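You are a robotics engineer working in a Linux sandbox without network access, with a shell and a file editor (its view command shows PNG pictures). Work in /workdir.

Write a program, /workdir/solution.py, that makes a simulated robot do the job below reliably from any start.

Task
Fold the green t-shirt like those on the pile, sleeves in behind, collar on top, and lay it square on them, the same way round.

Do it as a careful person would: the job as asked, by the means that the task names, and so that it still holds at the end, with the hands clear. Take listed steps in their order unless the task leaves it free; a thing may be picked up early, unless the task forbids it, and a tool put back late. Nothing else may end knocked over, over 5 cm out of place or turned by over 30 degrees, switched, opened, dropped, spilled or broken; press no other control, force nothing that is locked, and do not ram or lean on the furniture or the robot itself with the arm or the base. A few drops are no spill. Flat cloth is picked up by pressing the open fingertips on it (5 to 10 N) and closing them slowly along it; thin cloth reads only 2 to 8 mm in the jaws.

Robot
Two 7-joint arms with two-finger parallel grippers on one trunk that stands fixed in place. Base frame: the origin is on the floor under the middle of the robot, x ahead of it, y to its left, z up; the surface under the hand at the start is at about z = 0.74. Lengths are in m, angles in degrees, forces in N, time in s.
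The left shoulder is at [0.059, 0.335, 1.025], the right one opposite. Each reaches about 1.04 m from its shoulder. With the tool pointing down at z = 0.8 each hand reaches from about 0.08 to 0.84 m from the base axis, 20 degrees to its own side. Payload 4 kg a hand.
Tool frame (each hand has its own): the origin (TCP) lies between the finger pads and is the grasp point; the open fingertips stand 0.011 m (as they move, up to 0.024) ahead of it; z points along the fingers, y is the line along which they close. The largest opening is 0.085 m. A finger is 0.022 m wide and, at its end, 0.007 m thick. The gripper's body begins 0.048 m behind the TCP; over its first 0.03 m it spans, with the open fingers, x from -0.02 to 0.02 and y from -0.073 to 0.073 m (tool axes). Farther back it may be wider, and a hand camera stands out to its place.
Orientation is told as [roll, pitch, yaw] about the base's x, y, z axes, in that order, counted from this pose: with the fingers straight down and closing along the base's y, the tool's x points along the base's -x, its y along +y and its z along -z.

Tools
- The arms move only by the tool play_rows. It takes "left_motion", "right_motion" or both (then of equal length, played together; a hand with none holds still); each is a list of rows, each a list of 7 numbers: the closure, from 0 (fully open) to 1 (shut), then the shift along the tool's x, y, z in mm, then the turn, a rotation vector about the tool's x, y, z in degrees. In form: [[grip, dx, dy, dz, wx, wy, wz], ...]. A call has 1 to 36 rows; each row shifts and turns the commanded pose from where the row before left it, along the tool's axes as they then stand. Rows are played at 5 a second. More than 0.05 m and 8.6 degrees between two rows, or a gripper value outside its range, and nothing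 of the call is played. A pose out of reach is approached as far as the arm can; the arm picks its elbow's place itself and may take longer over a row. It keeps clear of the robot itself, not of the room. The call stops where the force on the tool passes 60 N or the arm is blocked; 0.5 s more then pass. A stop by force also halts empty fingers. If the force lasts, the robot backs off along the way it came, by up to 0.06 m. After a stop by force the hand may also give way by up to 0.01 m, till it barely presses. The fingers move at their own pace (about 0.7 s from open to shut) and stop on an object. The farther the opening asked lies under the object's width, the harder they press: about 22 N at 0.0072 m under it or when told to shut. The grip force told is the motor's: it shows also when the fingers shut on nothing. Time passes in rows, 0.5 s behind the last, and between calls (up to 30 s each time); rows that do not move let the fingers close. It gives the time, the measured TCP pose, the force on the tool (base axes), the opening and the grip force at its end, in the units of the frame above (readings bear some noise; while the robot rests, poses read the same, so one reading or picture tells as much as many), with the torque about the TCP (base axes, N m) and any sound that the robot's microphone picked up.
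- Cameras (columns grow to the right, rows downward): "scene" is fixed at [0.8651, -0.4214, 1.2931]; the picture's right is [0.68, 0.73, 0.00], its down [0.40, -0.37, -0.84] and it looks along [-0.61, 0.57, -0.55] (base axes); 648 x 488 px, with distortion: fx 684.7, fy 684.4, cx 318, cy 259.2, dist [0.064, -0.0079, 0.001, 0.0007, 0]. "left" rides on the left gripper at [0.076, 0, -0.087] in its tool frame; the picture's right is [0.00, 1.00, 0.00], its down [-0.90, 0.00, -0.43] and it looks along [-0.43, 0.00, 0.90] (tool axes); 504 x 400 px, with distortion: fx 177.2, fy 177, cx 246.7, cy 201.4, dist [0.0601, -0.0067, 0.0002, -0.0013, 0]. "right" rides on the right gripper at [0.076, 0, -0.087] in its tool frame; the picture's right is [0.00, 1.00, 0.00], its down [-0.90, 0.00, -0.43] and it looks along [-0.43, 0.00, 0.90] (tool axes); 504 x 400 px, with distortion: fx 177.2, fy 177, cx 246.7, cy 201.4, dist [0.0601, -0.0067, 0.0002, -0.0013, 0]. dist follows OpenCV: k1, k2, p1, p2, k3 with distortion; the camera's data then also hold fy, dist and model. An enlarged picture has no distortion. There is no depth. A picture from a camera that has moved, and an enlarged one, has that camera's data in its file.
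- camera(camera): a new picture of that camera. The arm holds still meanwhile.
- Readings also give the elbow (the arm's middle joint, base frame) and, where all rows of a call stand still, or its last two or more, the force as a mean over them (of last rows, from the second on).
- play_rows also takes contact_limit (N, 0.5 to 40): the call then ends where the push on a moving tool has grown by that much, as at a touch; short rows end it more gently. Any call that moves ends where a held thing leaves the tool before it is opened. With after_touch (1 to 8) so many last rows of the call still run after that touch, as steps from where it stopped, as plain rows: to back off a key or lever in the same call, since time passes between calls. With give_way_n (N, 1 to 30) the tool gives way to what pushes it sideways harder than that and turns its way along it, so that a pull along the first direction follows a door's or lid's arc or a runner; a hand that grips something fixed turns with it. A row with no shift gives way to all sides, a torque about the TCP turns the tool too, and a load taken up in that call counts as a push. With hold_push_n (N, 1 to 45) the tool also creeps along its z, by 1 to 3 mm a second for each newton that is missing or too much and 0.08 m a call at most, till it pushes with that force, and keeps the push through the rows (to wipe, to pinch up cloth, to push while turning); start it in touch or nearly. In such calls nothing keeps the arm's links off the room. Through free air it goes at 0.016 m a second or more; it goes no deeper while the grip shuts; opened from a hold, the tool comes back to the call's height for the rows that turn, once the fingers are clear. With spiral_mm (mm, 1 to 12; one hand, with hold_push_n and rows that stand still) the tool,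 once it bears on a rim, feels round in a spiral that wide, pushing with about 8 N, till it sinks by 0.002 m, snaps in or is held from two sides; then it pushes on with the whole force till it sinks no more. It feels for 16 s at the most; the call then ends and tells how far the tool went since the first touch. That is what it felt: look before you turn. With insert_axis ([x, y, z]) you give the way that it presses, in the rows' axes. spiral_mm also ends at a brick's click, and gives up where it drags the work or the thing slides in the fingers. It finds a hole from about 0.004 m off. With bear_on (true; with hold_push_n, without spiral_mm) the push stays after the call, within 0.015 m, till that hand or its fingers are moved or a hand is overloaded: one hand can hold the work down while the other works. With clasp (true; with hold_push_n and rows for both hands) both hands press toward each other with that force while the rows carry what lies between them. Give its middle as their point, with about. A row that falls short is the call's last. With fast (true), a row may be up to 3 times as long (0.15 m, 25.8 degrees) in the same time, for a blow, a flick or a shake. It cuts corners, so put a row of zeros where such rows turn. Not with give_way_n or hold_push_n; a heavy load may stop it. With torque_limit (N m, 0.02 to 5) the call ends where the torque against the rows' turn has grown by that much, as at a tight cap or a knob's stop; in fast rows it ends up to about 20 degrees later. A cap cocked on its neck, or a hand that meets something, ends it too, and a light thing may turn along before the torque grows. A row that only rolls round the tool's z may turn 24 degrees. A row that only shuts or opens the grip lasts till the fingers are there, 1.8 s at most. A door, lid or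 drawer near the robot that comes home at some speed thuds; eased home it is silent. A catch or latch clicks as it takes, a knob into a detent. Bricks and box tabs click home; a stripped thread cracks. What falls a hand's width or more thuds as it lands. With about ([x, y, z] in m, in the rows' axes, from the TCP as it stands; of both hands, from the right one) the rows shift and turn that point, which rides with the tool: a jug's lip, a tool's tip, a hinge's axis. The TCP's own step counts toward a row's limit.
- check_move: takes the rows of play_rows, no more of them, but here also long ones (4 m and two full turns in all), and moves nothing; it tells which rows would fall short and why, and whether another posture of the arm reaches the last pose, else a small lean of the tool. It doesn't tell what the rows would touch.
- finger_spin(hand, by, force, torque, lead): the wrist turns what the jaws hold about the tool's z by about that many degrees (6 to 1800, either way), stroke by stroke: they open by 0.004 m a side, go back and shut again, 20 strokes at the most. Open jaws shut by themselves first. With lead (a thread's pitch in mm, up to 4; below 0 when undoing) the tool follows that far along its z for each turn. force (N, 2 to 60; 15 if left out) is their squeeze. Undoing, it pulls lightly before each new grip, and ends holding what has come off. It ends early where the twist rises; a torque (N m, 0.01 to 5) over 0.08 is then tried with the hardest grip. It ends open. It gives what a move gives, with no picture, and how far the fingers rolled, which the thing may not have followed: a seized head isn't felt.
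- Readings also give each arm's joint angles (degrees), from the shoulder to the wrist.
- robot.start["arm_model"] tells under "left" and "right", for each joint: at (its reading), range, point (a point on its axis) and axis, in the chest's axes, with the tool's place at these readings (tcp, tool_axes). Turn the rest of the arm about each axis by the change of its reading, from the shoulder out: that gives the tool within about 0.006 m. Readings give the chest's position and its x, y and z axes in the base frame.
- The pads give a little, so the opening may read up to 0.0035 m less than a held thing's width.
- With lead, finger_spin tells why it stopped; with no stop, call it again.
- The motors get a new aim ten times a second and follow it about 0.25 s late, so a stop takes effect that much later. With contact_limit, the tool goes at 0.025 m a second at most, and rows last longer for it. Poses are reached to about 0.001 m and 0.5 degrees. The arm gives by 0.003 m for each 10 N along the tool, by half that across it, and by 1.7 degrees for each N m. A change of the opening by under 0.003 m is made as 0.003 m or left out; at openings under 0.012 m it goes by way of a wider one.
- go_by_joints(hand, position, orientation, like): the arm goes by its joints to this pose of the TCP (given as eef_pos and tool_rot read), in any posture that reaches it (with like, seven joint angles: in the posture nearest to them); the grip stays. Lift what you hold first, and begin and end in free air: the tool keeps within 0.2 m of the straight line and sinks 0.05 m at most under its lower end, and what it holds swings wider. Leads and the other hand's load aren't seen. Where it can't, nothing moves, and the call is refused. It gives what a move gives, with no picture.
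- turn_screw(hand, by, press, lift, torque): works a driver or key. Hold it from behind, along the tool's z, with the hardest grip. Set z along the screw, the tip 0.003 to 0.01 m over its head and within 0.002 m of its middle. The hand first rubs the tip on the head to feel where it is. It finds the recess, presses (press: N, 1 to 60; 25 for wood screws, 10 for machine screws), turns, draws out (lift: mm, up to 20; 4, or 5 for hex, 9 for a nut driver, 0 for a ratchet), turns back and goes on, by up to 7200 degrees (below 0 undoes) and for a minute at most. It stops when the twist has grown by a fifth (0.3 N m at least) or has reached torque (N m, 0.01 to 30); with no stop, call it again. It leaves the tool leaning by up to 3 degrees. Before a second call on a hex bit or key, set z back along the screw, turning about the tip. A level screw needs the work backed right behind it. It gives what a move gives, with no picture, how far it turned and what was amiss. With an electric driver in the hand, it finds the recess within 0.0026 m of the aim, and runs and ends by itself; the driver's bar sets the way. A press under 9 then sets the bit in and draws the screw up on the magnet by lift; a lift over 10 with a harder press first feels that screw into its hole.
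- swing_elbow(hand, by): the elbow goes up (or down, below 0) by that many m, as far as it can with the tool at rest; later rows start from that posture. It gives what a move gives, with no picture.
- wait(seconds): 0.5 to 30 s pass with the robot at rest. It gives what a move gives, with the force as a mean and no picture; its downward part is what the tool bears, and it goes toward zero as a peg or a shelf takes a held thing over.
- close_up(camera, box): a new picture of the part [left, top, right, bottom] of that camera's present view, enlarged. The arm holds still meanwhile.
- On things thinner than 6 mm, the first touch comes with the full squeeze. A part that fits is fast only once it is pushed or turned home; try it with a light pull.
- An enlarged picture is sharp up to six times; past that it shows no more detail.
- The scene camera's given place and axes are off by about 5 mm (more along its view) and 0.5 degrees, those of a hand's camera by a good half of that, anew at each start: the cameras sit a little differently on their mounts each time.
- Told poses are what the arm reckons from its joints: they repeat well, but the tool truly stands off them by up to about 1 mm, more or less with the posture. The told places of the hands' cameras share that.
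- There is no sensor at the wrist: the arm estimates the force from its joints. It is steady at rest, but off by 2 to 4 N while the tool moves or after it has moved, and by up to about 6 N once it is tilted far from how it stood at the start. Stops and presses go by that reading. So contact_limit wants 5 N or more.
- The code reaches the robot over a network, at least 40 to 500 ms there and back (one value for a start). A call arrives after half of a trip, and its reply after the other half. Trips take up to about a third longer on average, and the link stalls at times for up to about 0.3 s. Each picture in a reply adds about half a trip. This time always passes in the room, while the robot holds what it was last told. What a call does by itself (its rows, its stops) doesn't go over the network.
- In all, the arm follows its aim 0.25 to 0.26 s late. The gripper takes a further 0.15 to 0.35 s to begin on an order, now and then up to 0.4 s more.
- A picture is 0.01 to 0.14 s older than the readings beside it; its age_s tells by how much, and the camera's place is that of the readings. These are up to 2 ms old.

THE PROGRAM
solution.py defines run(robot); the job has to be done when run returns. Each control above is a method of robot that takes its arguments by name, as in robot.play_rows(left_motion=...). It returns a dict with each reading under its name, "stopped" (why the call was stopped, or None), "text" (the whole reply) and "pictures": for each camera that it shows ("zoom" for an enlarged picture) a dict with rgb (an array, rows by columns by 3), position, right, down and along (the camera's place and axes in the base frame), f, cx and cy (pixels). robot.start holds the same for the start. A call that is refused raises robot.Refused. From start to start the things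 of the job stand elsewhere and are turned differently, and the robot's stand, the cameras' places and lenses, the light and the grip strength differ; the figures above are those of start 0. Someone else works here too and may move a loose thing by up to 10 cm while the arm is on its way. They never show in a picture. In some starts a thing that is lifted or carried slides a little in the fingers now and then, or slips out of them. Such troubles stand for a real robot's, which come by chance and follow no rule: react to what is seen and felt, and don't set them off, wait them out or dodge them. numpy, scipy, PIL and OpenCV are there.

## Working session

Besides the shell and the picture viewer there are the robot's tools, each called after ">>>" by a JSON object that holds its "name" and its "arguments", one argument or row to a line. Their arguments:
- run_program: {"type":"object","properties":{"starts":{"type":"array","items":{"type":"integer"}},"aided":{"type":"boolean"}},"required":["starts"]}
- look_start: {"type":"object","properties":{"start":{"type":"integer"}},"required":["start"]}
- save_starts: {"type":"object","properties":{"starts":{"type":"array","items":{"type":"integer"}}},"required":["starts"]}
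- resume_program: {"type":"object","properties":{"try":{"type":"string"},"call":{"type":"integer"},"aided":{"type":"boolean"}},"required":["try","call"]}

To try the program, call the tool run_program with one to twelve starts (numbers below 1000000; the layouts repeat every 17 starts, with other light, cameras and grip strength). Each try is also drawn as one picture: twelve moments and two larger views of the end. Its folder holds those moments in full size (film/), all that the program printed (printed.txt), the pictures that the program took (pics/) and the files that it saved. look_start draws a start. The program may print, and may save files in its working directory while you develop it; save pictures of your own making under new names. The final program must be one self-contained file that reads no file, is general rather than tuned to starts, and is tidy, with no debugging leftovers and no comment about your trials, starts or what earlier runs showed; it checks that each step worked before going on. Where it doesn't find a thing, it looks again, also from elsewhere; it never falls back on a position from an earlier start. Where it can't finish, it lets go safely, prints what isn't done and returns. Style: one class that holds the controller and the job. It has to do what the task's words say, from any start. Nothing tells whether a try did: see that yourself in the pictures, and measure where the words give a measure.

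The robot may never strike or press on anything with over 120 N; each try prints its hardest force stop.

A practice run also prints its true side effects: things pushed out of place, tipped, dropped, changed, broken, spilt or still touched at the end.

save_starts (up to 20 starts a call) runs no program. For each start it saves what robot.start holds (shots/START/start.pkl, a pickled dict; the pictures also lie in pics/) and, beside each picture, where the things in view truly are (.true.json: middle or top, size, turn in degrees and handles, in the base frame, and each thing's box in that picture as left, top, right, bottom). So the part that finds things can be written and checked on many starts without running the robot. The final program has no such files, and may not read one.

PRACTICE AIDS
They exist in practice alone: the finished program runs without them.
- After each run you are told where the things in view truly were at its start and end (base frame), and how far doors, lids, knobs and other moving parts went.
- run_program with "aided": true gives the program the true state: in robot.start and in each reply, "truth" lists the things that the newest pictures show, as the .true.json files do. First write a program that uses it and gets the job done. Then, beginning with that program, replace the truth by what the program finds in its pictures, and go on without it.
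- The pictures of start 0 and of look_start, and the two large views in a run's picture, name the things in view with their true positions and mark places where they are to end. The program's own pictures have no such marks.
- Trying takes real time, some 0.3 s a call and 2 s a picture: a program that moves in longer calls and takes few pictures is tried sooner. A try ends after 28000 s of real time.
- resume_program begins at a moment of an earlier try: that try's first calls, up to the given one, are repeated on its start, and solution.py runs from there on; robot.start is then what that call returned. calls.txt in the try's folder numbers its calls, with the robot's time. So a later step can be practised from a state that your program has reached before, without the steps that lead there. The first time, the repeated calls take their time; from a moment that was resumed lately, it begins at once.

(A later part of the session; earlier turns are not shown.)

```bash
cd /workdir; ls; ls runs 2>/dev/null | tail; python3 dev/final.py 052; python3 dev/skew.py 052; python3 dev/fprof.py 052
```

```text
dev
pics
runs
shots
solution.py
src
start0
052_start173
052_start174
052_start177
052_start178
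052_start179
052_start181
052_start182
052_start184
052_start185
052_start186
052_start170 L+1 R+15 far+9 near+6 297x370 (279x355)
052_start172 L+8 R+5 far+7 near+16 295x379 (281x355)
052_start173 L+1 R+5 far+0 near+8 284x360 (277x352)
052_start174 L+10 R+10 far+9 near+10 298x372 (277x351)
052_start177 L+8 R+7 far+17 near+0 291x365 (275x348)
052_start178 L-2 R+4 far+2 near+12 280x368 (278x353)
052_start179 L+3 R+7 far+8 near+1 287x359 (276x349)
052_start181 L+1 R+5 far+9 near+13 287x376 (280x354)
052_start182 L+2 R+15 far+13 near+5 294x371 (277x352)
052_start184 L+15 R+13 far+18 near+10 309x384 (279x354)
052_start185 L+3 R+6 far+3 near+11 290x367 (279x352)
052_start186 L+0 R+4 far-3 near+12 278x358 (275x349)
052_170  pile 521 426 | al -31 fold +12 tips +46 mid +0 +1 neck  -1 len 332 | text -50 near -18 bowl -13 txt  -3 bx  0 sh 141 -154 far 185 near -186 len 371
052_172  pile 406 330 | al -12 fold  +0 tips  -3 mid -2 +0 neck -25 len 338 | text  -8 near +20 bowl  -4 txt  -3 bx  5 sh 149 -141 far 182 near -193 len 375
052_173  pile 472 428 | al -34 fold  +0 tips +35 mid +1 +0 neck  -3 len 333 | text -14 near +14 bowl  +0 txt  +2 bx -2 sh 137 -144 far 174 near -184 len 359
052_174  pile 458 480 | al -23 fold  +2 tips +32 mid +0 +0 neck  -2 len 338 | text  +6 near  -6 bowl  +0 txt  -1 bx  9 sh 151 -147 far 186 near -187 len 374
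052_177  pile 523 326 | al -37 fold  +6 tips +81 mid +0 -1 neck +17 len 328 | text +21 near -13 bowl +10 txt +12 bx 14 sh 148 -147 far 193 near -178 len 372
052_178  pile 413 483 | al +31 fold -12 tips -13 mid -1 +0 neck  +7 len 333 | text  -9 near  +3 bowl  -4 txt  -3 bx -3 sh 134 -144 far 179 near -191 len 371
052_179  pile 475 333 | al -35 fold -17 tips +11 mid +0 +0 neck  +0 len 329 | text -18 near -11 bowl  -6 txt  -2 bx  3 sh 143 -148 far 185 near -180 len 365
052_181  pile 522 429 | al  -1 fold -10 tips +46 mid +1 -1 neck  +5 len 336 | text  -4 near +16 bowl  -7 txt -10 bx  2 sh 141 -147 far 185 near -191 len 377
052_182  pile 522 526 | al  +1 fold  +2 tips -10 mid +0 +0 neck  -1 len 332 | text  -1 near +18 bowl  -5 txt  -4 bx  8 sh 141 -155 far 189 near -184 len 373
052_184  pile 419 526 | al -40 fold +14 tips  +9 mid +0 +0 neck  +0 len 343 | text +19 near  -5 bowl  +8 txt  +3 bx 12 sh 156 -153 far 196 near -188 len 384
052_185  pile 418 332 | al  -3 fold -10 tips -11 mid -1 +1 neck  -1 len 333 | text -20 near +13 bowl -12 txt  -8 bx -3 sh 143 -148 far 180 near -189 len 370
052_186  pile 415 533 | al -23 fold  +0 tips  -3 mid +2 -1 neck  -1 len 329 | text -17 near +12 bowl  -6 txt  -3 bx -9 sh 138 -143 far 171 near -190 len 362
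mean     pile 463 429 | al -17 fold  -1 tips +18 mid +0 +0 neck  +0 len 334 | text  -8 near  +3 bowl  -3 txt  -1 bx  3 sh 143 -148 far 184 near -187 len 371
sd       pile  46  78 | al +20 fold  +9 tips +28 mid +1 +0 neck  +9 len   4 | text +18 near +13 bowl  +7 txt  +5 bx  6 sh   6    4 far   6 near    4 len   6
052_start170 [[136, 137, 141, 142, 144, 135, 135], [-152, -153, -156, -156, -157, -155, -156]] 300
052_start172 [[132, 133, 138, 144, 145, 149, 142], [-136, -139, -143, -146, -145, -139, -134]] 296
052_start173 [[132, 131, 133, 142, 137, 133, 132], [-132, -137, -141, -144, -145, -143, -142]] 287
052_start174 [[134, 137, 140, 144, 151, 151, 151], [-136, -137, -139, -144, -147, -149, -145]] 301
052_start177 [[137, 140, 141, 144, 147, 149, 144], [-132, -139, -143, -146, -149, -150, -146]] 299
052_start178 [[131, 133, 132, 139, 134, 134, 133], [-131, -130, -134, -139, -144, -145, -145]] 284
052_start179 [[130, 133, 135, 141, 144, 136, 133], [-130, -134, -140, -145, -147, -148, -146]] 292
052_start181 [[130, 133, 134, 139, 141, 140, 134], [-131, -134, -141, -146, -148, -147, -141]] 290
052_start182 [[129, 132, 133, 140, 141, 138, 133], [-135, -138, -145, -152, -155, -154, -153]] 298
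052_start184 [[136, 141, 147, 150, 155, 157, 154], [-136, -137, -139, -146, -153, -153, -150]] 312
052_start185 [[134, 131, 139, 144, 144, 137, 135], [-134, -137, -142, -146, -149, -147, -146]] 293
052_start186 [[131, 133, 137, 139, 139, 137, 135], [-135, -137, -137, -139, -141, -143, -139]] 282
(-0.15, -0.1, -0.05, 0, 0.05, 0.1, 0.135)
L [133. 135. 137. 142. 143. 141. 138.] [2. 3. 4. 3. 6. 8. 7.]
R [-135. -138. -142. -146. -148. -148. -145.] [6. 5. 5. 5. 4. 5. 6.]
W [268. 272. 279. 288. 292. 289. 284.] [ 7.  7.  7.  6.  8. 10.  9.]
pile [[ 139.  137.  135.  137.  139.  141.  141.]
 [-137. -135. -137. -137. -137. -137. -137.]]
```

```bash
cd /workdir; wc src/main.py; cat src/main.py | head -420
```

```text
  813  5311 45920 src/main.py
"""Fold a t-shirt with two arms and lay it square on the pile.

The shirt is hung from its hem corners and turned half round in two quarter turns, spread out
face down, folded at both sides and at the hem, and turned over on to the pile by its last fold.
"""
from contextlib import suppress

import cv2
import numpy as np
from scipy.spatial.transform import Rotation

HANDS = ("left", "right")
SIDE = {"left": 1.0, "right": -1.0}
SHOULDER = {hand: np.array([0.059, 0.335 * SIDE[hand], 1.025]) for hand in HANDS}
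UPPER_ARM, FOREARM, WRIST_TO_TIP, TCP_TO_TIP = 0.421, 0.314, 0.334, 0.024
TOOL_DOWN = np.diag([-1.0, 1.0, -1.0])
FULL_OPENING = 0.085

TABLE = 0.74
LOOK_HEIGHT, LOOK_ASIDE, CAMERA_OUT = 1.146, 0.2, 0.076
TURN_X = 0.61
CELL = 0.002
GRID_X, GRID_Y = np.meshgrid(np.arange(0.1, 1.1, CELL), np.arange(-0.7, 0.8, CELL), indexing="ij")

SHIRT_LENGTH, HEM_SPAN, SLEEVE_SPAN = 0.645, 0.455, 0.58
CARRY_SPAN = 0.19
DEEPER_HOLD = 0.022
SPRING_BACK = 0.009
FOUR_LAYERS = 0.0048
TOLERANCE = 0.025


class ShirtFolder:
    """A pose is [x, y, z, yaw, lean_x, lean_y, grip]: the place of the shut fingertips, the turn
    about the vertical, the way and the degrees that the tool points off the vertical, the closure.
    A look that finds nothing raises LookupError, a step that goes wrong RuntimeError."""

    def __init__(self, robot):
        self.robot = robot
        self.state = robot.start
        self.aim = {hand: self.measured(hand) for hand in HANDS}
        self.camera_error = {hand: np.zeros(2) for hand in HANDS}
        self.shirt = self.pile = None
        self.wall = self.left_limit = self.right_limit = None
        self.collar_x = self.middle = None

    # ------------------------------------------------------------------ geometry

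    @staticmethod
    def unit(degrees):
        return np.array([np.cos(np.radians(degrees)), np.sin(np.radians(degrees))])

    @staticmethod
    def bearing(vector):
        return np.degrees(np.arctan2(vector[1], vector[0]))

    @staticmethod
    def wrapped(degrees, period=360):
        return (degrees + period / 2) % period - period / 2

    @staticmethod
    def axes(pose):
        lean = Rotation.from_rotvec([pose[5], -pose[4], 0.0], degrees=True)
        return (lean * Rotation.from_euler("z", pose[3], degrees=True)).as_matrix() @ TOOL_DOWN

    def slant(self, axes, yaw_near):
        """The yaw and lean of a pose with these tool axes."""
        along = axes[:, 2]
        lean = np.degrees(np.arccos(np.clip(-along[2], -1, 1))) * self.unit(self.bearing(along))
        upright = Rotation.from_rotvec([-lean[1], lean[0], 0.0], degrees=True).as_matrix() @ axes
        return np.array([yaw_near + self.wrapped(self.bearing(-upright[:, 0]) - yaw_near), *lean])

    def turned(self, vector, degrees):
        cos, sin = self.unit(degrees)
        return np.array([cos * vector[0] - sin * vector[1], sin * vector[0] + cos * vector[1]])

    # ------------------------------------------------------------------ arms

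    def tool(self, hand):
        turn = Rotation.from_euler("xyz", self.state[hand + "_tool_rot"], degrees=True)
        return np.array(self.state[hand + "_eef_pos"], float), turn.as_matrix() @ TOOL_DOWN

    def measured(self, hand):
        tcp, axes = self.tool(hand)
        yaw = self.bearing(tcp - SHOULDER[hand]) + SIDE[hand] * (180 - self.state[hand + "_joint angles"][6])
        opening = self.state[hand + "_grip_width"]
        return np.array([*(tcp + TCP_TO_TIP * axes[:, 2]), *self.slant(axes, yaw),
                         1.0 if opening < 0.02 else self.closure(opening)])

    @staticmethod
    def closure(opening):
        return max(0.0, 1 - opening / FULL_OPENING)

    def pose(self, hand, xy, z, yaw=None, lean=(0, 0), grip=None):
        now = self.aim[hand]
        return np.array([xy[0], xy[1], z, now[3] if yaw is None else yaw, *lean, now[6] if grip is None else grip])

    def within_reach(self, hand, pose, toward=None):
        """The pose with its lean changed as far as the arm needs to get there."""
        way = self.unit(self.bearing(pose[:3] - SHOULDER[hand]) if toward is None else toward)
        extra = np.arange(-30, 90.0, 0.5)
        leans = pose[4:6] + extra[:, None] * way
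        tilt = np.radians(np.linalg.norm(leans, axis=1, keepdims=True)) + 1e-9
        along = np.hstack([np.radians(leans) / tilt * np.sin(tilt), -np.cos(tilt)])
        wrist = pose[:3] - WRIST_TO_TIP * along - SHOULDER[hand]
        span = np.linalg.norm(wrist, axis=1)
        bend = np.arccos(np.clip((FOREARM ** 2 + span ** 2 - UPPER_ARM ** 2) / (2 * FOREARM * span), -1, 1))
        ahead = np.sign(wrist[:, :2] @ (pose[:2] - SHOULDER[hand][:2])) * np.linalg.norm(wrist[:, :2], axis=1)
        level, rise = wrist[:, :2] / ahead[:, None], np.arctan2(wrist[:, 2], ahead) - bend
        forearm = np.column_stack([level * np.cos(rise)[:, None], np.sin(rise)])
        wrist_angle = np.degrees(np.arccos(np.clip((forearm * along).sum(axis=1), -1, 1)))
        miss = np.abs(span - np.clip(span, 0.28, 0.718)) + np.maximum(wrist_angle - 100, 0) / 200
        return np.array([*pose[:4], *leans[np.argmin(miss + 1e-5 * np.abs(extra))], pose[6]])

    def track(self, start, goal, step, least):
        """Evenly spaced poses from start to goal, as few as the limits of a row allow."""
        shares = np.linspace(0, 1, 25)
        dense = {hand: np.array([self.within_reach(hand, start[hand] + share * (goal[hand] - start[hand]))
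                                 for share in shares]) for hand in goal}
        effort = np.full(len(shares) - 1, 1e-6)
        for poses in dense.values():
            change = np.diff(poses, axis=0)
            effort = np.maximum(effort, np.linalg.norm(change[:, :3], axis=1) / step)
            effort = np.maximum(effort, np.linalg.norm(change[:, 3:6], axis=1) / 8.0)
        spent = np.r_[0, np.cumsum(effort)]
        marks = np.linspace(0, spent[-1], max(least, int(np.ceil(spent[-1]))) + 1)[1:]
        return [{hand: np.array([np.interp(mark, spent, column) for column in dense[hand].T]) for hand in goal}
                for mark in marks]

    def rows(self, hand, poses):
        tcp, axes = self.tool(hand)
        rows = []
        for pose in poses:
            wanted = self.axes(pose)
            shift = axes.T @ (pose[:3] - TCP_TO_TIP * wanted[:, 2] - tcp)
            turn = Rotation.from_matrix(axes.T @ wanted).as_rotvec(degrees=True)
            shift *= 0.0495 / max(np.linalg.norm(shift), 0.0495)
            turn *= 8.5 / max(np.linalg.norm(turn), 8.5)
            rows.append([float(np.clip(pose[6], 0, 1)), *(1000 * shift).tolist(), *turn.tolist()])
            tcp, axes = tcp + axes @ shift, axes @ Rotation.from_rotvec(turn, degrees=True).as_matrix()
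        return rows

    def move(self, *ways, **options):
        """Go through the ways. Each holds a pose per hand, and maybe 'step' (m a row) or 'rows'."""
        hands = [hand for hand in HANDS if any(hand in way for way in ways)]
        goal = {hand: self.aim[hand] for hand in hands}
        path = []
        for way in ways:
            start, goal = goal, {hand: way.get(hand, goal[hand]) for hand in hands}
            path += self.track(start, goal, way.get("step", 0.045), way.get("rows", 1))
        for first in range(0, len(path), 36):
            part = path[first:first + 36]
            motions = {hand + "_motion": self.rows(hand, [poses[hand] for poses in part]) for hand in hands}
            self.state = self.robot.play_rows(**motions, **options)
            short = max(np.linalg.norm(self.measured(hand)[:3] - part[-1][hand][:3]) for hand in hands)
            if options or self.state["stopped"] or short > 0.02:
                for hand in hands:
                    self.aim[hand] = np.r_[self.measured(hand)[:6], part[-1][hand][6]]
                if not options:
                    raise RuntimeError(self.state["stopped"] or "an arm fell short of its way")
                return
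        self.aim.update(goal)

    def joints(self, hand, pose, swing):
        """The joint angles for a pose, with the elbow swung outward from its highest place by that angle."""
        mirror = np.diag([1.0, SIDE[hand], 1.0])
        tool = mirror @ self.axes(pose) @ mirror
        wrist = mirror @ (pose[:3] - SHOULDER[hand]) - WRIST_TO_TIP * tool[:, 2]
        span = np.linalg.norm(wrist)
        lift = np.arccos(np.clip((UPPER_ARM ** 2 + span ** 2 - FOREARM ** 2) / (2 * UPPER_ARM * span), -1, 1))
        hinge = np.cross([0, 0, 1], wrist)
        hinge = Rotation.from_rotvec(-swing * wrist / span, degrees=True).apply(hinge / np.linalg.norm(hinge))
        upper = Rotation.from_rotvec(-lift * hinge).apply(wrist / span)
        shoulder = Rotation.from_matrix(np.column_stack([np.cross(hinge, upper), hinge, upper]))
        elbow = np.degrees(np.arccos(np.clip(upper @ (wrist - UPPER_ARM * upper) / FOREARM, -1, 1)))
        hand_turn = (shoulder * Rotation.from_euler("y", elbow, degrees=True)).inv() * Rotation.from_matrix(tool)
        first, last = (turn.as_euler("ZYZ", degrees=True) for turn in (shoulder, hand_turn))
        return np.r_[-first[0], first[1:], elbow, last[:2], self.wrapped(last[2] + 180)]

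    def set_elbow(self, hand, swing=5):
        """Rows let the posture drift; this puts it right while the hand stays in free air."""
        pose = self.within_reach(hand, self.aim[hand])
        like = self.joints(hand, pose, swing)
        if np.abs(like - self.state[hand + "_joint angles"]).max() > 20:
            axes = self.axes(pose)
            with suppress(self.robot.Refused):
                self.state = self.robot.go_by_joints(
                    hand=hand, position=(pose[:3] - TCP_TO_TIP * axes[:, 2]).tolist(), like=like.tolist(),
                    orientation=Rotation.from_matrix(axes @ TOOL_DOWN).as_euler("xyz", degrees=True).tolist())

    def shifted(self, hands, by=(0, 0, 0), grip=None, **pace):
        """A way that takes the hands on by the same shift."""
        way = {hand: self.aim[hand] + np.r_[by, 0, 0, 0, 0] for hand in hands}
        if grip is not None:
            for pose in way.values():
                pose[6] = grip
        return {**way, **pace}

    def pair(self, centre, z, turn, span, yaws, **pace):
        """A way with the hands a span apart, their line turned from the left-right one."""
        half = self.unit(90 + turn) * span / 2
        return {**{hand: self.pose(hand, np.add(centre, SIDE[hand] * half), z, yaws[hand] + turn) for hand in HANDS},
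                **pace}

    # ------------------------------------------------------------------ handling cloth

    def grasp(self, hand, xy, closing, opening, lean=0.0, yaw=None, toward=None, dip=0.0):
        """The pose with both open fingertips on the table round xy, closing along that bearing.
        The finger at that bearing stands lower than the other by the dip."""
        outward = self.bearing(xy - SHOULDER[hand][:2]) if toward is None else toward
        toward = outward + self.wrapped(closing + 90 - outward, 180)
        camera_up = toward + 180 * SIDE[hand]
        yaw = camera_up if yaw is None else yaw + self.wrapped(camera_up - yaw, 180)
        lean = lean * self.unit(toward) - np.degrees(np.arcsin(dip / opening)) * self.unit(closing)
        pose = self.pose(hand, xy, TABLE, yaw, lean, self.closure(opening))
        pose = self.within_reach(hand, pose, toward)
        tilt = np.radians(np.linalg.norm(pose[4:6]))
        pose[:3] += 0.010 * np.r_[np.sin(tilt) * self.unit(toward), np.sin(tilt)]
        return pose

    @staticmethod
    def above(grasps, height, **pace):
        return {**{hand: pose + [0, 0, height, 0, 0, 0, 0] for hand, pose in grasps.items()}, **pace}

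    def holds(self, hand):
        return self.aim[hand][6] > 0.99 and self.state[hand + "_grip_width"] > 0.001

    def check_hold(self, hands=HANDS):
        for hand in hands:
            if not self.holds(hand):
                raise RuntimeError(f"the {hand} hand holds no cloth")

    def pinch(self, grasps, inward, sweeps=None, clearance=0.006, push=7):
        """Press the open fingertips on the cloth and close them, shifting each hand by its sweep.
        A hand that comes up empty tries again a little farther inward."""
        for _ in range(4):
            self.move(self.above(grasps, 0.05), self.above(grasps, clearance, step=0.025))
            shut = self.shifted(grasps, grip=1.0, rows=3)
            for hand in grasps if sweeps else ():
                shut[hand][:2] += sweeps[hand]
            self.move(self.shifted(grasps, rows=3), shut, hold_push_n=push)
            grasps = {hand: pose + np.r_[0.011 * inward[hand], np.zeros(5)]
                      for hand, pose in grasps.items() if not self.holds(hand)}
            if not grasps:
                return
            self.move(self.shifted(grasps, (0, 0, 0.03)))
        self.check_hold(grasps)

    def let_go(self, hands=HANDS, opening=0.035, onward=(0, 0)):
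        """Open the fingers and lift them out, brushing the cloth that stood between them onward."""
        grip = self.closure(opening)
        self.move(self.shifted(hands, grip=grip), self.shifted(hands, (*onward, 0.004), grip, step=0.015),
                  self.shifted(hands, (*onward, 0.08), grip, step=0.02))

    def turn_flap(self, marks, outward, ends, rise, arch, slanted=False):
        """Carry the pinched flap over the fold line, which passes through each hand's mark, while
        each hand turns to its end's yaw and lean. It comes down steeply, or else slanted.
        If the cloth slips from one hand, the other still finishes."""
        ways = []
        for share in np.linspace(0, 1, 11)[1:]:
            done = (1 - np.cos(np.pi * share)) / 2
            way = {"step": 0.035}
            for hand, mark in marks.items():
                pose = self.aim[hand]
                radius = (pose[:2] - mark) @ outward
                lift = rise * share + arch * radius * np.sin(np.pi * (done if slanted else share))
                way[hand] = pose + np.r_[-2 * radius * done * outward, lift, done * (ends[hand] - pose[3:6]), 0]
            ways.append(way)
        for _ in marks:
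            holding = [hand for hand in marks if self.holds(hand)]
            try:
                self.move(*ways)
                break
            except RuntimeError:
                if all(map(self.holds, holding)):
                    raise
                left = [sum(np.linalg.norm(way[hand][:3] - self.aim[hand][:3]) for hand in marks) for way in ways]
                ways = ways[int(np.argmin(left)):]

    def withdraw(self):
        """Set down what the hands hold on the free part of the table, open them and lift them clear."""
        with suppress(RuntimeError, self.robot.Refused):
            centre = np.mean([self.aim[hand][:3] for hand in HANDS], axis=0)
            if any(map(self.holds, HANDS)) and centre[2] > TABLE + 0.04:
                places = {hand: self.aim[hand][:2] - centre[:2] + self.middle for hand in HANDS}
                self.move(*[{hand: self.pose(hand, places[hand], z) for hand in HANDS}
                            for z in (centre[2] + 0.01, TABLE + 0.04)])
        with suppress(RuntimeError, self.robot.Refused):
            self.let_go()

    # ------------------------------------------------------------------ eyes

    def picture(self, hand):
        picture = self.robot.camera(camera=hand)["pictures"][hand]
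        error = self.turned(self.camera_error[hand], self.aim[hand][3])
        return {**picture, "position": picture["position"] - np.r_[error, 0]}

    @staticmethod
    def top_view(pictures, z):
        """The plane at height z seen from above, in colours relative to the table's white.
        Each cell comes from the nearest camera that sees it past the fingers; unseen ones are 0."""
        view = np.zeros(GRID_X.shape + (3,), np.float32)
        nearest = np.full(GRID_X.shape, np.inf)
        for picture in pictures:
            rgb = cv2.GaussianBlur(np.asarray(picture["rgb"], np.float32), (0, 0), 0.8)
            brightness = rgb.sum(axis=2)
            rgb /= np.median(rgb[brightness >= np.percentile(brightness, 85)], axis=0)
            rays = np.dstack([GRID_X, GRID_Y, np.full_like(GRID_X, z)]) - picture["position"]
            depth = np.maximum(rays @ picture["along"], 1e-3)
            x, y = rays @ picture["right"] / depth, rays @ picture["down"] / depth
            k1, k2, p1, p2, k3 = picture.get("dist", np.zeros(5))
            r2 = np.minimum(x * x + y * y, 4.0)
            scale = 1 + k1 * r2 + k2 * r2 ** 2 + k3 * r2 ** 3
            across = picture["f"] * (x * scale + 2 * p1 * x * y + p2 * (r2 + 2 * x * x))
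            down = picture.get("fy", picture["f"]) * (y * scale + p1 * (r2 + 2 * y * y) + 2 * p2 * x * y)
            column, row = across + picture["cx"], down + picture["cy"]
            seen = (column > 1) & (column < rgb.shape[1] - 2) & (row > 1) & (row < rgb.shape[0] - 2)
            seen &= (r2 < 3.6) & (down < 0.6 * np.abs(across))
            distance = np.where(seen, np.linalg.norm(rays[..., :2], axis=2), np.inf)
            better = distance < nearest
            view[better] = cv2.remap(rgb, column.astype(np.float32), row.astype(np.float32), cv2.INTER_LINEAR)[better]
            nearest[better] = distance[better]
        return view

    @staticmethod
    def green(view):
        red, green, blue = np.moveaxis(view, 2, 0)
        mask = (green - red > 0.09 * (green + red + 0.25)) & (green > blue) & (green > 0.12)
        return cv2.morphologyEx(mask.astype(np.uint8), cv2.MORPH_OPEN, np.ones((3, 3), np.uint8))

    def garments(self, view):
        """The filled masks of the green things in view."""
        mask = cv2.morphologyEx(self.green(view), cv2.MORPH_CLOSE, np.ones((3, 3), np.uint8))
        contours, _ = cv2.findContours(mask, cv2.RETR_EXTERNAL, cv2.CHAIN_APPROX_NONE)
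        return [cv2.drawContours(np.zeros_like(mask), [contour], 0, 1, -1) > 0
                for contour in contours if cv2.contourArea(contour) * CELL ** 2 > 0.008]

    def garment_at(self, view, xy):
        """The mask of the green thing that lies most about that place."""
        near = np.hypot(GRID_X - xy[0], GRID_Y - xy[1]) < 0.2
        found = [mask for mask in self.garments(view) if (mask & near).any()]
        if not found:
            raise LookupError("no shirt is in sight")
        return max(found, key=lambda mask: (mask & near).sum())

    @staticmethod
    def points(mask):
        return np.column_stack([GRID_X[mask], GRID_Y[mask]])

    @staticmethod
    def corner(points, direction):
        """The tip of the shape in that direction."""
        reach = points @ (np.asarray(direction) / np.linalg.norm(direction))
        return points[reach > reach.max() - 0.002].mean(axis=0)

    def sides(self, points, first, last):
        """A long shape's middle line (a point on it, its direction) and width between two values of x."""
        xs = np.arange(first, last, 0.01)
        slices = [points[np.abs(points[:, 0] - x) < CELL, 1] for x in xs]
        if len(xs) < 3 or min(map(len, slices)) == 0:
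            raise RuntimeError("the shirt has not the shape it should have")
        left, right = np.array([[ys.max(), ys.min()] for ys in slices]).T
        slope, offset = np.polyfit(xs, (left + right) / 2, 1)
        along = self.unit(self.bearing((1, slope)))
        return np.array([xs.mean(), offset + slope * xs.mean()]), along, np.median(left - right) * along[0] + CELL

    def edge_at(self, points, middle, along, aside=0.0):
        """How far the shape reaches along that direction, in a lane that far left of its middle."""
        lane = np.abs((points - middle) @ self.turned(along, 90) - aside) < 0.012
        if not lane.any():
            raise RuntimeError("the shirt has not the shape it should have")
        return ((points[lane] - middle) @ along).max()

    def body(self):
        """The middle line and width of the laid-out shirt between its sleeves and its hem."""
        collar = self.shirt[:, 0].min()
        return self.sides(self.shirt, collar + 0.32, collar + 0.54)

    def sleeve_tip(self, outward, along):
        return self.corner(self.shirt[self.shirt[:, 0] < self.shirt[:, 0].min() + 0.25], outward - 0.45 * along)

    def outline(self, points):
        """A folded shirt's centre, direction, length and width."""
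        middle, along, width = self.sides(points, points[:, 0].min() + 0.04, points[:, 0].max() - 0.07)
        reach = (points - middle) @ along
        near, far = np.percentile(reach, 0.5) - CELL, reach.max()
        return {"centre": middle + (near + far) / 2 * along, "along": along, "length": far - near, "width": width}

    def print_centre(self, view, mask):
        """The middle of the light print on a shirt."""
        inside = cv2.erode(mask.astype(np.uint8), np.ones((15, 15), np.uint8)) > 0
        light = inside & (view[..., 0] > 0.2 + np.median(view[mask, 0]))
        if light.sum() * CELL ** 2 < 0.0005:
            raise LookupError("no printed front shows on top of the pile")
        return self.points(light).mean(axis=0)

    def survey(self, xy, hands=HANDS):
        """Pictures from the hands, each high up to its own side of that place."""
        self.move({hand: self.pose(hand, xy + LOOK_ASIDE * self.unit(90 * SIDE[hand]), LOOK_HEIGHT, 90 * SIDE[hand],
                                   grip=1.0) for hand in hands})
        for hand in hands:
            self.set_elbow(hand)
        return [self.picture(hand) for hand in hands]

    def picture_over(self, xy):
        self.move({"left": self.pose("left", (xy[0] - 0.045, xy[1]), LOOK_HEIGHT, 180, grip=1.0)})
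        return self.picture("left")

    @staticmethod
    def seek(look, xy):
        """What that look finds about xy. Where it finds nothing, it is repeated from elsewhere."""
        for shift in ((0, 0), (0.06, -0.04)):
            with suppress(LookupError):
                return look(np.add(xy, shift))
        return look(np.add(xy, (-0.04, -0.08)))

    def shirt_in(self, pictures, xy, z=TABLE + 0.006):
        view = self.top_view(pictures, z)
        view[GRID_Y > self.left_limit - 0.008] = 0
        return self.points(self.garment_at(view, xy))
```

```bash
cd /workdir; sed -n 420,813p src/main.py
```

```text
        return self.points(self.garment_at(view, xy))

    def look_at_shirt(self, xy=None, z=TABLE + 0.006):
        xy = (self.collar_x + 0.3, self.middle[1]) if xy is None else xy
        self.shirt = self.seek(lambda place: self.shirt_in(self.survey(place), xy, z), xy)

    def look_at_table(self, xy):
        """Find the shirt, the pile, the table's edges and the free room between the pile and other things."""
        pictures = self.survey(xy)
        centre = self.points(self.garment_at(self.top_view(pictures, TABLE), xy)).mean(axis=0)
        view = self.top_view(pictures + [self.picture_over(centre + (0, 0.3))], TABLE + 0.006)
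        found = sorted(self.garments(view), key=np.count_nonzero)[-2:]
        if len(found) < 2:
            raise LookupError("the shirt and the pile are not both in sight")
        shirt, pile = sorted(found, key=lambda mask: GRID_Y[mask].mean())
        self.shirt, self.pile = self.points(shirt), {"centre": self.points(pile).mean(axis=0)}
        centre, xs = self.shirt.mean(axis=0), GRID_X[:, 0]

        lane = np.abs(GRID_Y[0] - centre[1]) < 0.15
        bare = (view.min(axis=2) > 0.55) & (view.min(axis=2) > 0.8 * view.max(axis=2))
        edge = xs[((bare | shirt)[:, lane].mean(axis=1) < 0.5) & (xs < centre[0])].max(initial=xs[0])
        light = np.median(view[:, lane].mean(axis=2), axis=1)
        self.wall = xs[3:-3][np.argmax((light[:-6] - light[6:]) * (xs[3:-3] > self.shirt[:, 0].max()))]
        self.collar_x = max(edge, 0.265)

        covered = cv2.dilate(shirt.astype(np.uint8), np.ones((9, 9), np.uint8)) > 0
        clutter = (~bare & ~covered & view.any(axis=2)).astype(np.uint8)
        clutter = cv2.morphologyEx(clutter, cv2.MORPH_OPEN, np.ones((7, 7), np.uint8)) > 0
        beside = (GRID_X > self.collar_x + 0.06) & (GRID_X < self.collar_x + 0.25) & (GRID_Y < centre[1])
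        left = self.left_limit = np.percentile(GRID_Y[pile], 0.5)
        right = self.right_limit = GRID_Y[clutter & beside].max(initial=left - SLEEVE_SPAN - 0.1)
        self.middle = np.array([max(edge + 0.26, 0.53),
                                min((left + right) / 2 - 0.015, left - SLEEVE_SPAN / 2 - 0.045)])

    def look_at_pile(self, xy):
        """Measure the pile's outline, and its height from how its print shifts between two places of the camera."""
        pictures, marks = [], []
        for aside in (-0.12, 0.0):
            pictures.append(self.picture_over(xy + (0, aside)))
            view = self.top_view(pictures[-1:], TABLE)
            mask = self.garment_at(view, xy + (0, 0.05))
            xy = self.points(mask).mean(axis=0)
            marks.append(self.print_centre(view, mask))
        base = np.subtract(pictures[1]["position"], pictures[0]["position"])[:2]
        shift = (marks[0] - marks[1]) @ base / (base @ base)
        height = (pictures[1]["position"][2] - TABLE) * shift / (1 + shift)
        mask = self.garment_at(self.top_view(pictures[-1:], TABLE + 0.85 * height), xy)
        self.pile = {**self.outline(self.points(mask)), "top": TABLE + height}

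    def find_things(self):
        self.seek(self.look_at_table, (0.52, 0.0))

    def calibrate_cameras(self):
        """A hand's camera sits a little off its told place. Turning it on the spot shows how far."""
        xy = self.shirt.mean(axis=0)
        spots = {hand: xy + (0, (LOOK_ASIDE - CAMERA_OUT) * SIDE[hand]) for hand in HANDS}
        pictures = dict(zip(HANDS, self.survey(xy)))
        self.move({hand: self.pose(hand, spots[hand] - (CAMERA_OUT, 0), LOOK_HEIGHT, 180 * SIDE[hand])
                   for hand in HANDS})
        for hand, (x, y) in spots.items():
            patch = np.ix_(np.abs(GRID_X[:, 0] - x) < 0.2, np.abs(GRID_Y[0] - y) < 0.2)
            views = [self.top_view([picture], TABLE + 0.006)[patch] for picture in (pictures[hand], self.picture(hand))]
            before, after = (np.maximum(view[..., 1] - view[..., 0], 0) / (view.sum(axis=2) + 0.25) for view in views)
            _, match, _, peak = cv2.minMaxLoc(cv2.matchTemplate(before, after[12:-12, 12:-12], cv2.TM_CCOEFF_NORMED))
            if match > 0.8:
                self.camera_error[hand] = self.turned(np.subtract(peak[::-1], 12) * CELL, -45 * SIDE[hand]) / np.sqrt(2)
        self.find_things()

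    def measure_pile(self):
        self.seek(self.look_at_pile, self.pile["centre"])

    # ------------------------------------------------------------------ turning and spreading

    def hem_corners(self, shirt):
        return np.array([self.corner(shirt, (1, SIDE[hand])) for hand in HANDS])

    def reach_for_hem(self, yaws):
        """Bring the hands over the shirt's far corners. Gives the grasps once a look finds them still there."""
        for _ in range(3):
            corners = self.hem_corners(self.shirt)
            turn = self.bearing(corners[0] - corners[1]) - 90
            grasps = {hand: self.grasp(hand, corner - self.turned((0.014, 0.02 * SIDE[hand]), turn), turn, 0.045,
                                       yaw=yaws[hand]) for hand, corner in zip(HANDS, corners)}
            self.move({hand: self.pose(hand, pose, TABLE + 0.2, pose[3], grip=1.0) for hand, pose in grasps.items()})
            with suppress(LookupError):
                seen = self.shirt_in([self.picture(hand) for hand in HANDS], self.shirt.mean(axis=0))
                if np.abs(self.hem_corners(seen) - corners).max() < 0.03:
                    return grasps
            self.find_things()
        raise RuntimeError("the shirt's hem is not where it was seen")

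    def heap_y(self):
        """Where the hanging shirt is let down between its two quarter turns."""
        return max(-0.135, self.right_limit + 0.15)

    def quarter_turn(self):
        """Hang the shirt from its hem corners and set it down with the hem toward the left."""
        yaws = {"left": 270, "right": -90}
        grasps = self.reach_for_hem(yaws)
        self.move(self.above(grasps, 0.12, rows=3))
        self.pinch(grasps, {hand: -self.unit(45 * SIDE[hand]) for hand in HANDS})
        first = (self.aim["left"][1] + self.aim["right"][1]) / 2
        x, y = self.middle[0], self.heap_y()
        top, span = TABLE + SHIRT_LENGTH + 0.01, HEM_SPAN - 0.02
        self.move(self.shifted(HANDS, (0, 0, 0.05), step=0.02), self.pair((TURN_X, first), 1.08, 0, span - 0.01, yaws),
                  *[self.pair((TURN_X, first + share * (y + 0.15 - first)), top, -90 * share, span, yaws)
                    for share in np.linspace(0, 1, 7)])
        self.check_hold()
        ways = [self.pair((x, y + shift), TABLE + height, -90, span, yaws)
                for shift, height in ((0.13, 0.6), (0.0, 0.46), (0.02, 0.2), (0.2, 0.025), (0.23, 0.012))]
        for way in ways[-2:]:
            way["right"][4:6] = 15 * self.unit(55)
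        self.move(*ways)
        self.let_go()
        self.look_at_shirt((x, y + 0.12))

    def spread(self):
        """Take the hem corners with the other hands, turn on, and lay the shirt out with its collar near."""
        corners = {hand: self.corner(self.shirt, (-0.7 * SIDE[hand], 1)) for hand in HANDS}
        if abs(np.linalg.norm(corners["left"] - corners["right"]) - HEM_SPAN) > 0.1:
            raise RuntimeError("the hem's corners do not lie free")
        grasps = {"left": self.grasp("left", corners["left"] + (0.015, -0.014), 15, 0.045, yaw=285),
                  "right": self.grasp("right", corners["right"] + (-0.016, -0.014), 145, 0.045)}
        yaws = {hand: grasps[hand][3] - 90 for hand in HANDS}
        self.move({"left": self.pose("left", grasps["left"][:2] + (0, 0.1), 0.95, 200),
                   "right": self.pose("right", (0.65, grasps["right"][1] - 0.2), 0.95, -120)}, self.above(grasps, 0.1))
        self.pinch(grasps, {"left": self.unit(-45), "right": self.unit(-135)})
        span = np.linalg.norm(self.aim["left"][:2] - self.aim["right"][:2]) + 0.005
        top, y, high = TABLE + SHIRT_LENGTH + 0.021, self.middle[1], np.array([TURN_X, 0.03])
        ways = [self.pair((TURN_X, self.heap_y() + shift), TABLE + height, 90, span - 0.01, yaws)
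                for shift, height in ((0.03, 0.3), (0.0, 0.46), (0.0, 0.66))]
        for way in ways:
            way["left"][4:6] = 30 * self.unit(-70)
        self.move(self.shifted(HANDS, (0, 0, 0.05), step=0.02), *ways)
        self.check_hold()
        near, hem = self.collar_x - 0.065, self.collar_x + 0.625
        turning = [self.pair(high + share * ((0.5, y) - high), top, 90 - 90 * share, span - 0.01, yaws)
                   for share in np.linspace(0, 1, 7)]
        turning += [self.pair((near + 0.05, y), top + 0.02, 0, span, yaws, step=0.035),
                    self.pair((near - 0.008, y), top + 0.02, 0, span, yaws, rows=4)]
        laying = [self.pair((x, y), TABLE + height, 0, span, yaws) for x, height in
                  ((near + 0.03, 0.595), (hem - 0.31, 0.3), (hem - 0.045, 0.04), (hem, 0.015))]
        for way in turning + laying:
            way["left"][2 if way["left"][2] > TABLE + 0.1 else 0] -= DEEPER_HOLD
        self.move(*turning)
        self.check_hold()
        self.move(*laying)
        self.check_hold()
        self.let_go()
        self.look_at_shirt()
        if abs(self.body()[2] - HEM_SPAN) > 0.07 or abs(np.ptp(self.shirt[:, 0]) - SHIRT_LENGTH) > 0.1:
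            raise RuntimeError("the shirt does not lie spread out")

    def smooth_sleeves(self):
        """Where a shoulder falls short because its sleeve lies in pleats, stroke that sleeve outward."""
        for _ in range(2):
            middle, along, _ = self.body()
            starts, ends = {}, {}
            for hand in HANDS:
                outward = self.turned(along, 90 * SIDE[hand])
                neck = middle - self.edge_at(self.shirt, middle, -along, -0.11 * SIDE[hand]) * along
                if ((self.shirt - neck) @ (outward - along)).max() < 0.18:
                    start = self.sleeve_tip(outward, along) - 0.013 * outward + 0.004 * along
                    for places, xy in ((starts, start), (ends, neck + 0.3 * outward + 0.105 * along)):
                        xy[1] = np.clip(xy[1], self.right_limit + 0.02, self.left_limit - 0.03)
                        places[hand] = self.pose(hand, xy, TABLE, 60 * SIDE[hand], grip=1.0)
            if not starts:
                return
            self.move(self.above(starts, 0.15), self.above(starts, 0.04), self.above(starts, 0.009, step=0.02))
            self.move(self.shifted(starts, rows=4), self.above(ends, 0.009, step=0.008), hold_push_n=6)
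            self.move(self.shifted(starts, (0, 0, 0.15)))
            self.look_at_shirt()

    # ------------------------------------------------------------------ folding

    def aside(self, far):
        """A way that parts the hands above the shirt, with the hand `far` over its hem end."""
        places = {hand: (0.7, 0.2, 0.95) if hand == far else (0.42, 0.15, 0.9) for hand in HANDS}
        return {hand: self.pose(hand, (x, self.middle[1] + y * SIDE[hand]), z) for hand, (x, y, z) in places.items()}

    def fold_flap(self, far, hands, middle, along):
        """Fold the side of the hand `far` in: that hand takes the hem corner, the other the sleeve."""
        near, side = HANDS[far == "left"], SIDE[far]
        outward, askew = self.turned(along, 90 * side), 50 * side
        corner = (self.corner(self.shirt, outward + along) - middle) @ outward
        hem = middle + (self.edge_at(self.shirt, middle, along, side * (corner - 0.022)) - 0.022) * along
        hem += (self.edge_at(self.shirt, hem - 0.008 * along, outward) - 0.023) * outward
        tip = self.sleeve_tip(outward, along)
        limit = self.left_limit - 0.055 if far == "left" else self.right_limit + 0.042
        reach = (tip - middle) @ outward
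        sleeve = middle + (reach - max(0.026, side * (tip[1] - limit))) * outward
        sleeve -= (self.edge_at(self.shirt, sleeve, -along) - 0.032) * along

        held, openings = {far: hem, near: sleeve}, {far: 0.036, near: 0.042}
        closing = {far: self.bearing(outward), near: self.bearing(outward) + askew}
        leans = {far: np.interp(side * sleeve[1], (0.12, 0.42), (35, 45)),
                 near: np.interp(side * sleeve[1], (0.12, 0.42), (20, 50))}
        sweeps = {hand: -openings[hand] / 2 * self.unit(closing[hand]) for hand in hands}
        grasps = {hand: self.grasp(hand, held[hand] - sweeps[hand], closing[hand], openings[hand], leans[hand])
                  for hand in hands}
        waiting = {**self.aside(far), **self.above(grasps, 0.1)}
        if near in hands:
            waiting[near][:2] -= 0.28 * outward
            waiting[near][4:6] *= 0.3
        self.move(waiting)
        self.set_elbow(far, 60)
        self.set_elbow(near, 35)
        self.move(self.above(grasps, 0.06))
        self.pinch(grasps, {hand: -outward for hand in hands}, sweeps, push=9)

        allowance = {far: -0.02, near: np.interp(reach, (0.3, 0.35), (0.018, 0.03)) - SPRING_BACK}
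        marks = {hand: middle + (self.pile["width"] / 2 + allowance[hand]) * outward for hand in hands}
        ends = {far: self.aim[far][3:6], near: np.r_[self.aim[near][3] - 2 * askew, 0.3 * self.aim[near][4:6]]}
        self.turn_flap(marks, outward, ends, 0.012, 0.65)
        for hand in sorted(hands, key=near.__eq__):
            if hand == near:
                self.draw_in(far, middle, along)
            self.let_go([hand], FULL_OPENING)
            self.move({hand: self.aside(far)[hand]})

    def draw_in(self, far, middle, along):
        """The hand `far` looks at the fold, while the other draws the sleeve on till the shoulder is narrow enough."""
        near, side = HANDS[far == "left"], SIDE[far]
        outward = self.turned(along, 90 * side)
        collar = middle + ((self.shirt - middle) @ along).min() * along
        for _ in range(3):
            shirt = self.shirt_in(self.survey((self.collar_x + 0.3, self.middle[1]), [far]), middle)
            edges = [self.edge_at(shirt, collar + down * along, outward) for down in (0.07, 0.11, 0.15, 0.19)]
            top, low = np.reshape(edges, (2, 2)).mean(axis=1) - (self.pile["width"] / 2 - SPRING_BACK)
            excess = max((top + low) / 2, top - 0.004)
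            if excess < 0.003 or not self.holds(near):
                return
            pull = -np.clip(top + low + 0.004, 0, 0.035) * outward + np.clip(1.5 * (top - low), 0, 0.03) * along
            self.move(self.shifted([near], (*pull / 2, 0.015), rows=2), self.shifted([near], (*pull, 0), rows=2))

    def fold_side(self, far, middle, along):
        """Fold one side in to the pile's width, and again whatever part of it still lies out."""
        for attempt in range(4):
            out = (self.shirt - middle) @ self.turned(along, 90 * SIDE[far]) - self.pile["width"] / 2
            by_hem = self.shirt[:, 0] > self.shirt[:, 0].min() + SHIRT_LENGTH / 2
            hands = [hand for hand in HANDS if out[by_hem == (hand == far)].max() > 0.06]
            if not hands:
                return
            if attempt < 3:
                self.fold_flap(far, hands, middle, along)
                self.look_at_shirt()
        raise RuntimeError(f"the {far} side does not stay folded in")

    def fold_sides(self):
        middle, along, _ = self.body()
        right = self.turned(along, -90)
        edge = self.edge_at(self.shirt, middle, right)
        self.fold_side("left", middle, along)
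        self.fold_side("right", middle + (self.edge_at(self.shirt, middle, right) - edge) * right, along)

    def fold_edge(self, packet, centre, along):
        """How far the hem fold lies from the centre, and by how many degrees it is turned off square."""
        lanes = np.linspace(-0.1, 0.1, 11)
        slope, reach = np.polyfit(lanes, [self.edge_at(packet, centre, along, aside) for aside in lanes], 1)
        return reach, -np.degrees(slope)

    def square_fold(self, centre, along):
        """The right hand looks at the hem fold, while the left draws its side on till the fold is square."""
        for _ in range(3):
            packet = self.shirt_in(self.survey(centre + (0.08, 0.08), ["right"]), centre, TABLE + 0.015)
            askew = self.fold_edge(packet, centre, along)[1]
            if askew > -1 or not self.holds("left"):
                return
            pull = max(0.005 * askew, -0.04) * along
            self.move(self.shifted(["left"], (*pull / 2, 0.015), rows=2), self.shifted(["left"], (*pull, 0), rows=2))

    def fold_hem(self):
        """Fold the hem of the narrow strip up toward the collar, to the pile's length."""
        strip = self.shirt
        middle, along, _ = self.sides(strip, strip[:, 0].min() + 0.08, strip[:, 0].max() - 0.06)
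        inside = min(self.edge_at(strip, middle, along, aside) for aside in np.linspace(-0.08, 0.08, 9)) - 0.026
        inside = min(inside, self.wall - 0.051 - middle[0])
        grasps, sweeps = {}, {}
        for hand in HANDS:
            held = middle + inside * along + 0.07 * SIDE[hand] * self.turned(along, 90)
            depth = min(self.edge_at(strip, middle, along, 0.09 * SIDE[hand]) - inside, self.wall - 0.028 - held[0])
            for askew in range(15, 60, 5):
                closing = self.bearing(along) + askew * SIDE[hand]
                opening = min((depth + 0.012) / self.unit(askew)[0], 0.075)
                sweeps[hand] = -opening / 2 * self.unit(closing)
                grasps[hand] = self.grasp(hand, held - sweeps[hand], closing, opening,
                                          toward=closing - 90 * SIDE[hand], dip=0.01)
                if np.linalg.norm(grasps[hand][4:6]) < 50:
                    break
        self.move(self.above(grasps, 0.12))
        self.pinch(grasps, {hand: -along for hand in HANDS}, sweeps, 0.012, push=9)
        mark = middle + (((strip - middle) @ along).min() + self.pile["length"] + 0.009) * along
        ends = {hand: np.array([80 * SIDE[hand], -8, -38 * SIDE[hand]]) for hand in HANDS}
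        self.turn_flap({"left": mark + 0.008 * along, "right": mark}, along, ends, 0.018, 0.55, slanted=True)
        centre = mark - self.pile["length"] / 2 * along
        self.let_go(["right"], FULL_OPENING)
        self.square_fold(centre, along)
        self.let_go(["left"], FULL_OPENING)
        self.move({"right": self.pose("right", (0.45, centre[1] - 0.35), 1.05)})
        self.shirt = self.seek(lambda xy: self.shirt_in([self.picture_over(xy)], centre, TABLE + 0.015), centre)
        if abs(self.outline(self.shirt)["length"] - self.pile["length"]) > 0.07:
            raise RuntimeError("the hem does not stay folded up")

    # ------------------------------------------------------------------ stacking

    def carrying(self, centre, z, turn, dip=0, **pace):
        """A way with both hands on the fold. They keep their roll against it, so that it stays
        straight, and pitch about it as far as the right arm needs to get there."""
        way = self.pair(centre, z, turn, CARRY_SPAN, {"left": 90, "right": -90}, **pace)
        for pitch in range(0, 90, 2):
            axes = {hand: Rotation.from_euler("ZY", (turn, dip - share * pitch), degrees=True).as_matrix()
                    @ self.axes([0, 0, 0, way[hand][3] - turn, 0, roll])
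                    for hand, share, roll in (("left", 0.35, 0), ("right", 1, 38))}
            if np.linalg.norm(way["right"][:3] - WRIST_TO_TIP * axes["right"][:, 2] - SHOULDER["right"]) < 0.716:
                break
        for hand in HANDS:
            way[hand][3:6] = self.slant(axes[hand], way[hand][3])
        return way

    def lift_by_fold(self):
        """Pinch the hem fold from both faces and raise it till the shirt hangs free. Gives its hanging length."""
        packet = self.outline(self.shirt)
        centre, along = packet["centre"], packet["along"]
        reach, askew = self.fold_edge(self.shirt, centre, along)
        turn = self.bearing(along) + 0.7 * askew
        along = self.unit(turn)
        for deeper in (0, 0.012):
            opening, held = 0.051 + deeper, centre + (reach - 0.036 - deeper) * along
            way = self.carrying(held + opening / 2 * along, TABLE + 0.005, turn, 8)
            grasps = {hand: np.r_[way[hand][:6], self.closure(opening)] for hand in HANDS}
            self.move({hand: grasps[hand] + [0, 0.08 * SIDE[hand], 0.15, 0, 0, 0, 0] for hand in HANDS})
            self.pinch(grasps, {hand: -along for hand in HANDS}, {hand: -opening / 2 * along for hand in HANDS}, 0.012)
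            if deeper or min(self.state[hand + "_grip_width"] for hand in HANDS) > FOUR_LAYERS:
                break
            self.let_go(opening=opening, onward=opening / 2 * along)
        hang = packet["length"] / 2 + reach - 0.011 - 2 * deeper
        heights = ((0.085, TABLE + 0.2), (0.19, TABLE + hang), (0.19, self.pile["top"] + hang + 0.035))
        self.move(self.carrying(held, TABLE + 0.05, turn, step=0.015),
                  *[self.carrying(held - back * along, z, turn) for back, z in heights])
        self.check_hold()
        return hang

    def stack(self):
        """Lay the folded shirt on the pile, collar first, so that it turns face up."""
        self.measure_pile()
        hang = self.lift_by_fold()
        centre, along, top = self.pile["centre"], self.pile["along"], self.pile["top"]
        turn, high = self.bearing(along), top + hang + 0.035
        end = centre - (hang / 2 - 0.013) * along
        beyond = end + (hang + 0.04) * along
        self.move(self.carrying(beyond - (0.15, 0.22), high, turn, step=0.03),
                  self.carrying(beyond - 0.02 * along, high, turn, step=0.025),
                  self.carrying(beyond, high, turn, rows=3))
        self.check_hold()
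        self.move(*[self.carrying(end + (share * hang + 0.015) * along, top + share * hang + 0.018, turn, step=0.025)
                    for share in np.linspace(0.95, 0.1, 6)], self.carrying(end, top + 0.023, turn, step=0.015))
        self.let_go(onward=-0.035 * along)
        self.move({"left": self.pose("left", centre, 1.0), "right": self.pose("right", (0.45, -0.1), 1.0)})

    def check_stack(self):
        """The pile has to be higher now, and its edges where they were."""
        before = self.pile
        self.measure_pile()
        after = self.pile
        if after["top"] < before["top"] + 0.005:
            raise RuntimeError("the shirt is not on the pile")
        shift = self.turned(after["centre"] - before["centre"], -self.bearing(before["along"]))
        growth = np.array([after[size] - before[size] for size in ("length", "width")])
        if (np.abs(shift) + growth / 2).max() > TOLERANCE:
            raise RuntimeError("the shirt stands out over the pile's edges")

    def work(self):
        steps = [("finding the shirt and the pile", self.find_things),
                 ("calibrating the cameras", self.calibrate_cameras),
                 ("turning the shirt", self.quarter_turn),
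                 ("measuring the pile", self.measure_pile),
                 ("spreading the shirt face down", self.spread),
                 ("smoothing its sleeves", self.smooth_sleeves),
                 ("folding its sides in", self.fold_sides),
                 ("folding its hem up", self.fold_hem),
                 ("laying it on the pile", self.stack),
                 ("having it square on the pile", self.check_stack)]
        for number, (_, step) in enumerate(steps):
            try:
                step()
            except (LookupError, RuntimeError, ValueError, self.robot.Refused) as fault:
                self.withdraw()
                print(f"Stopped: {fault}. Not done: {', '.join(name for name, _ in steps[number:])}.")
                return
        print("The shirt lies folded on the pile.")


def run(robot):
    ShirtFolder(robot).work()
```

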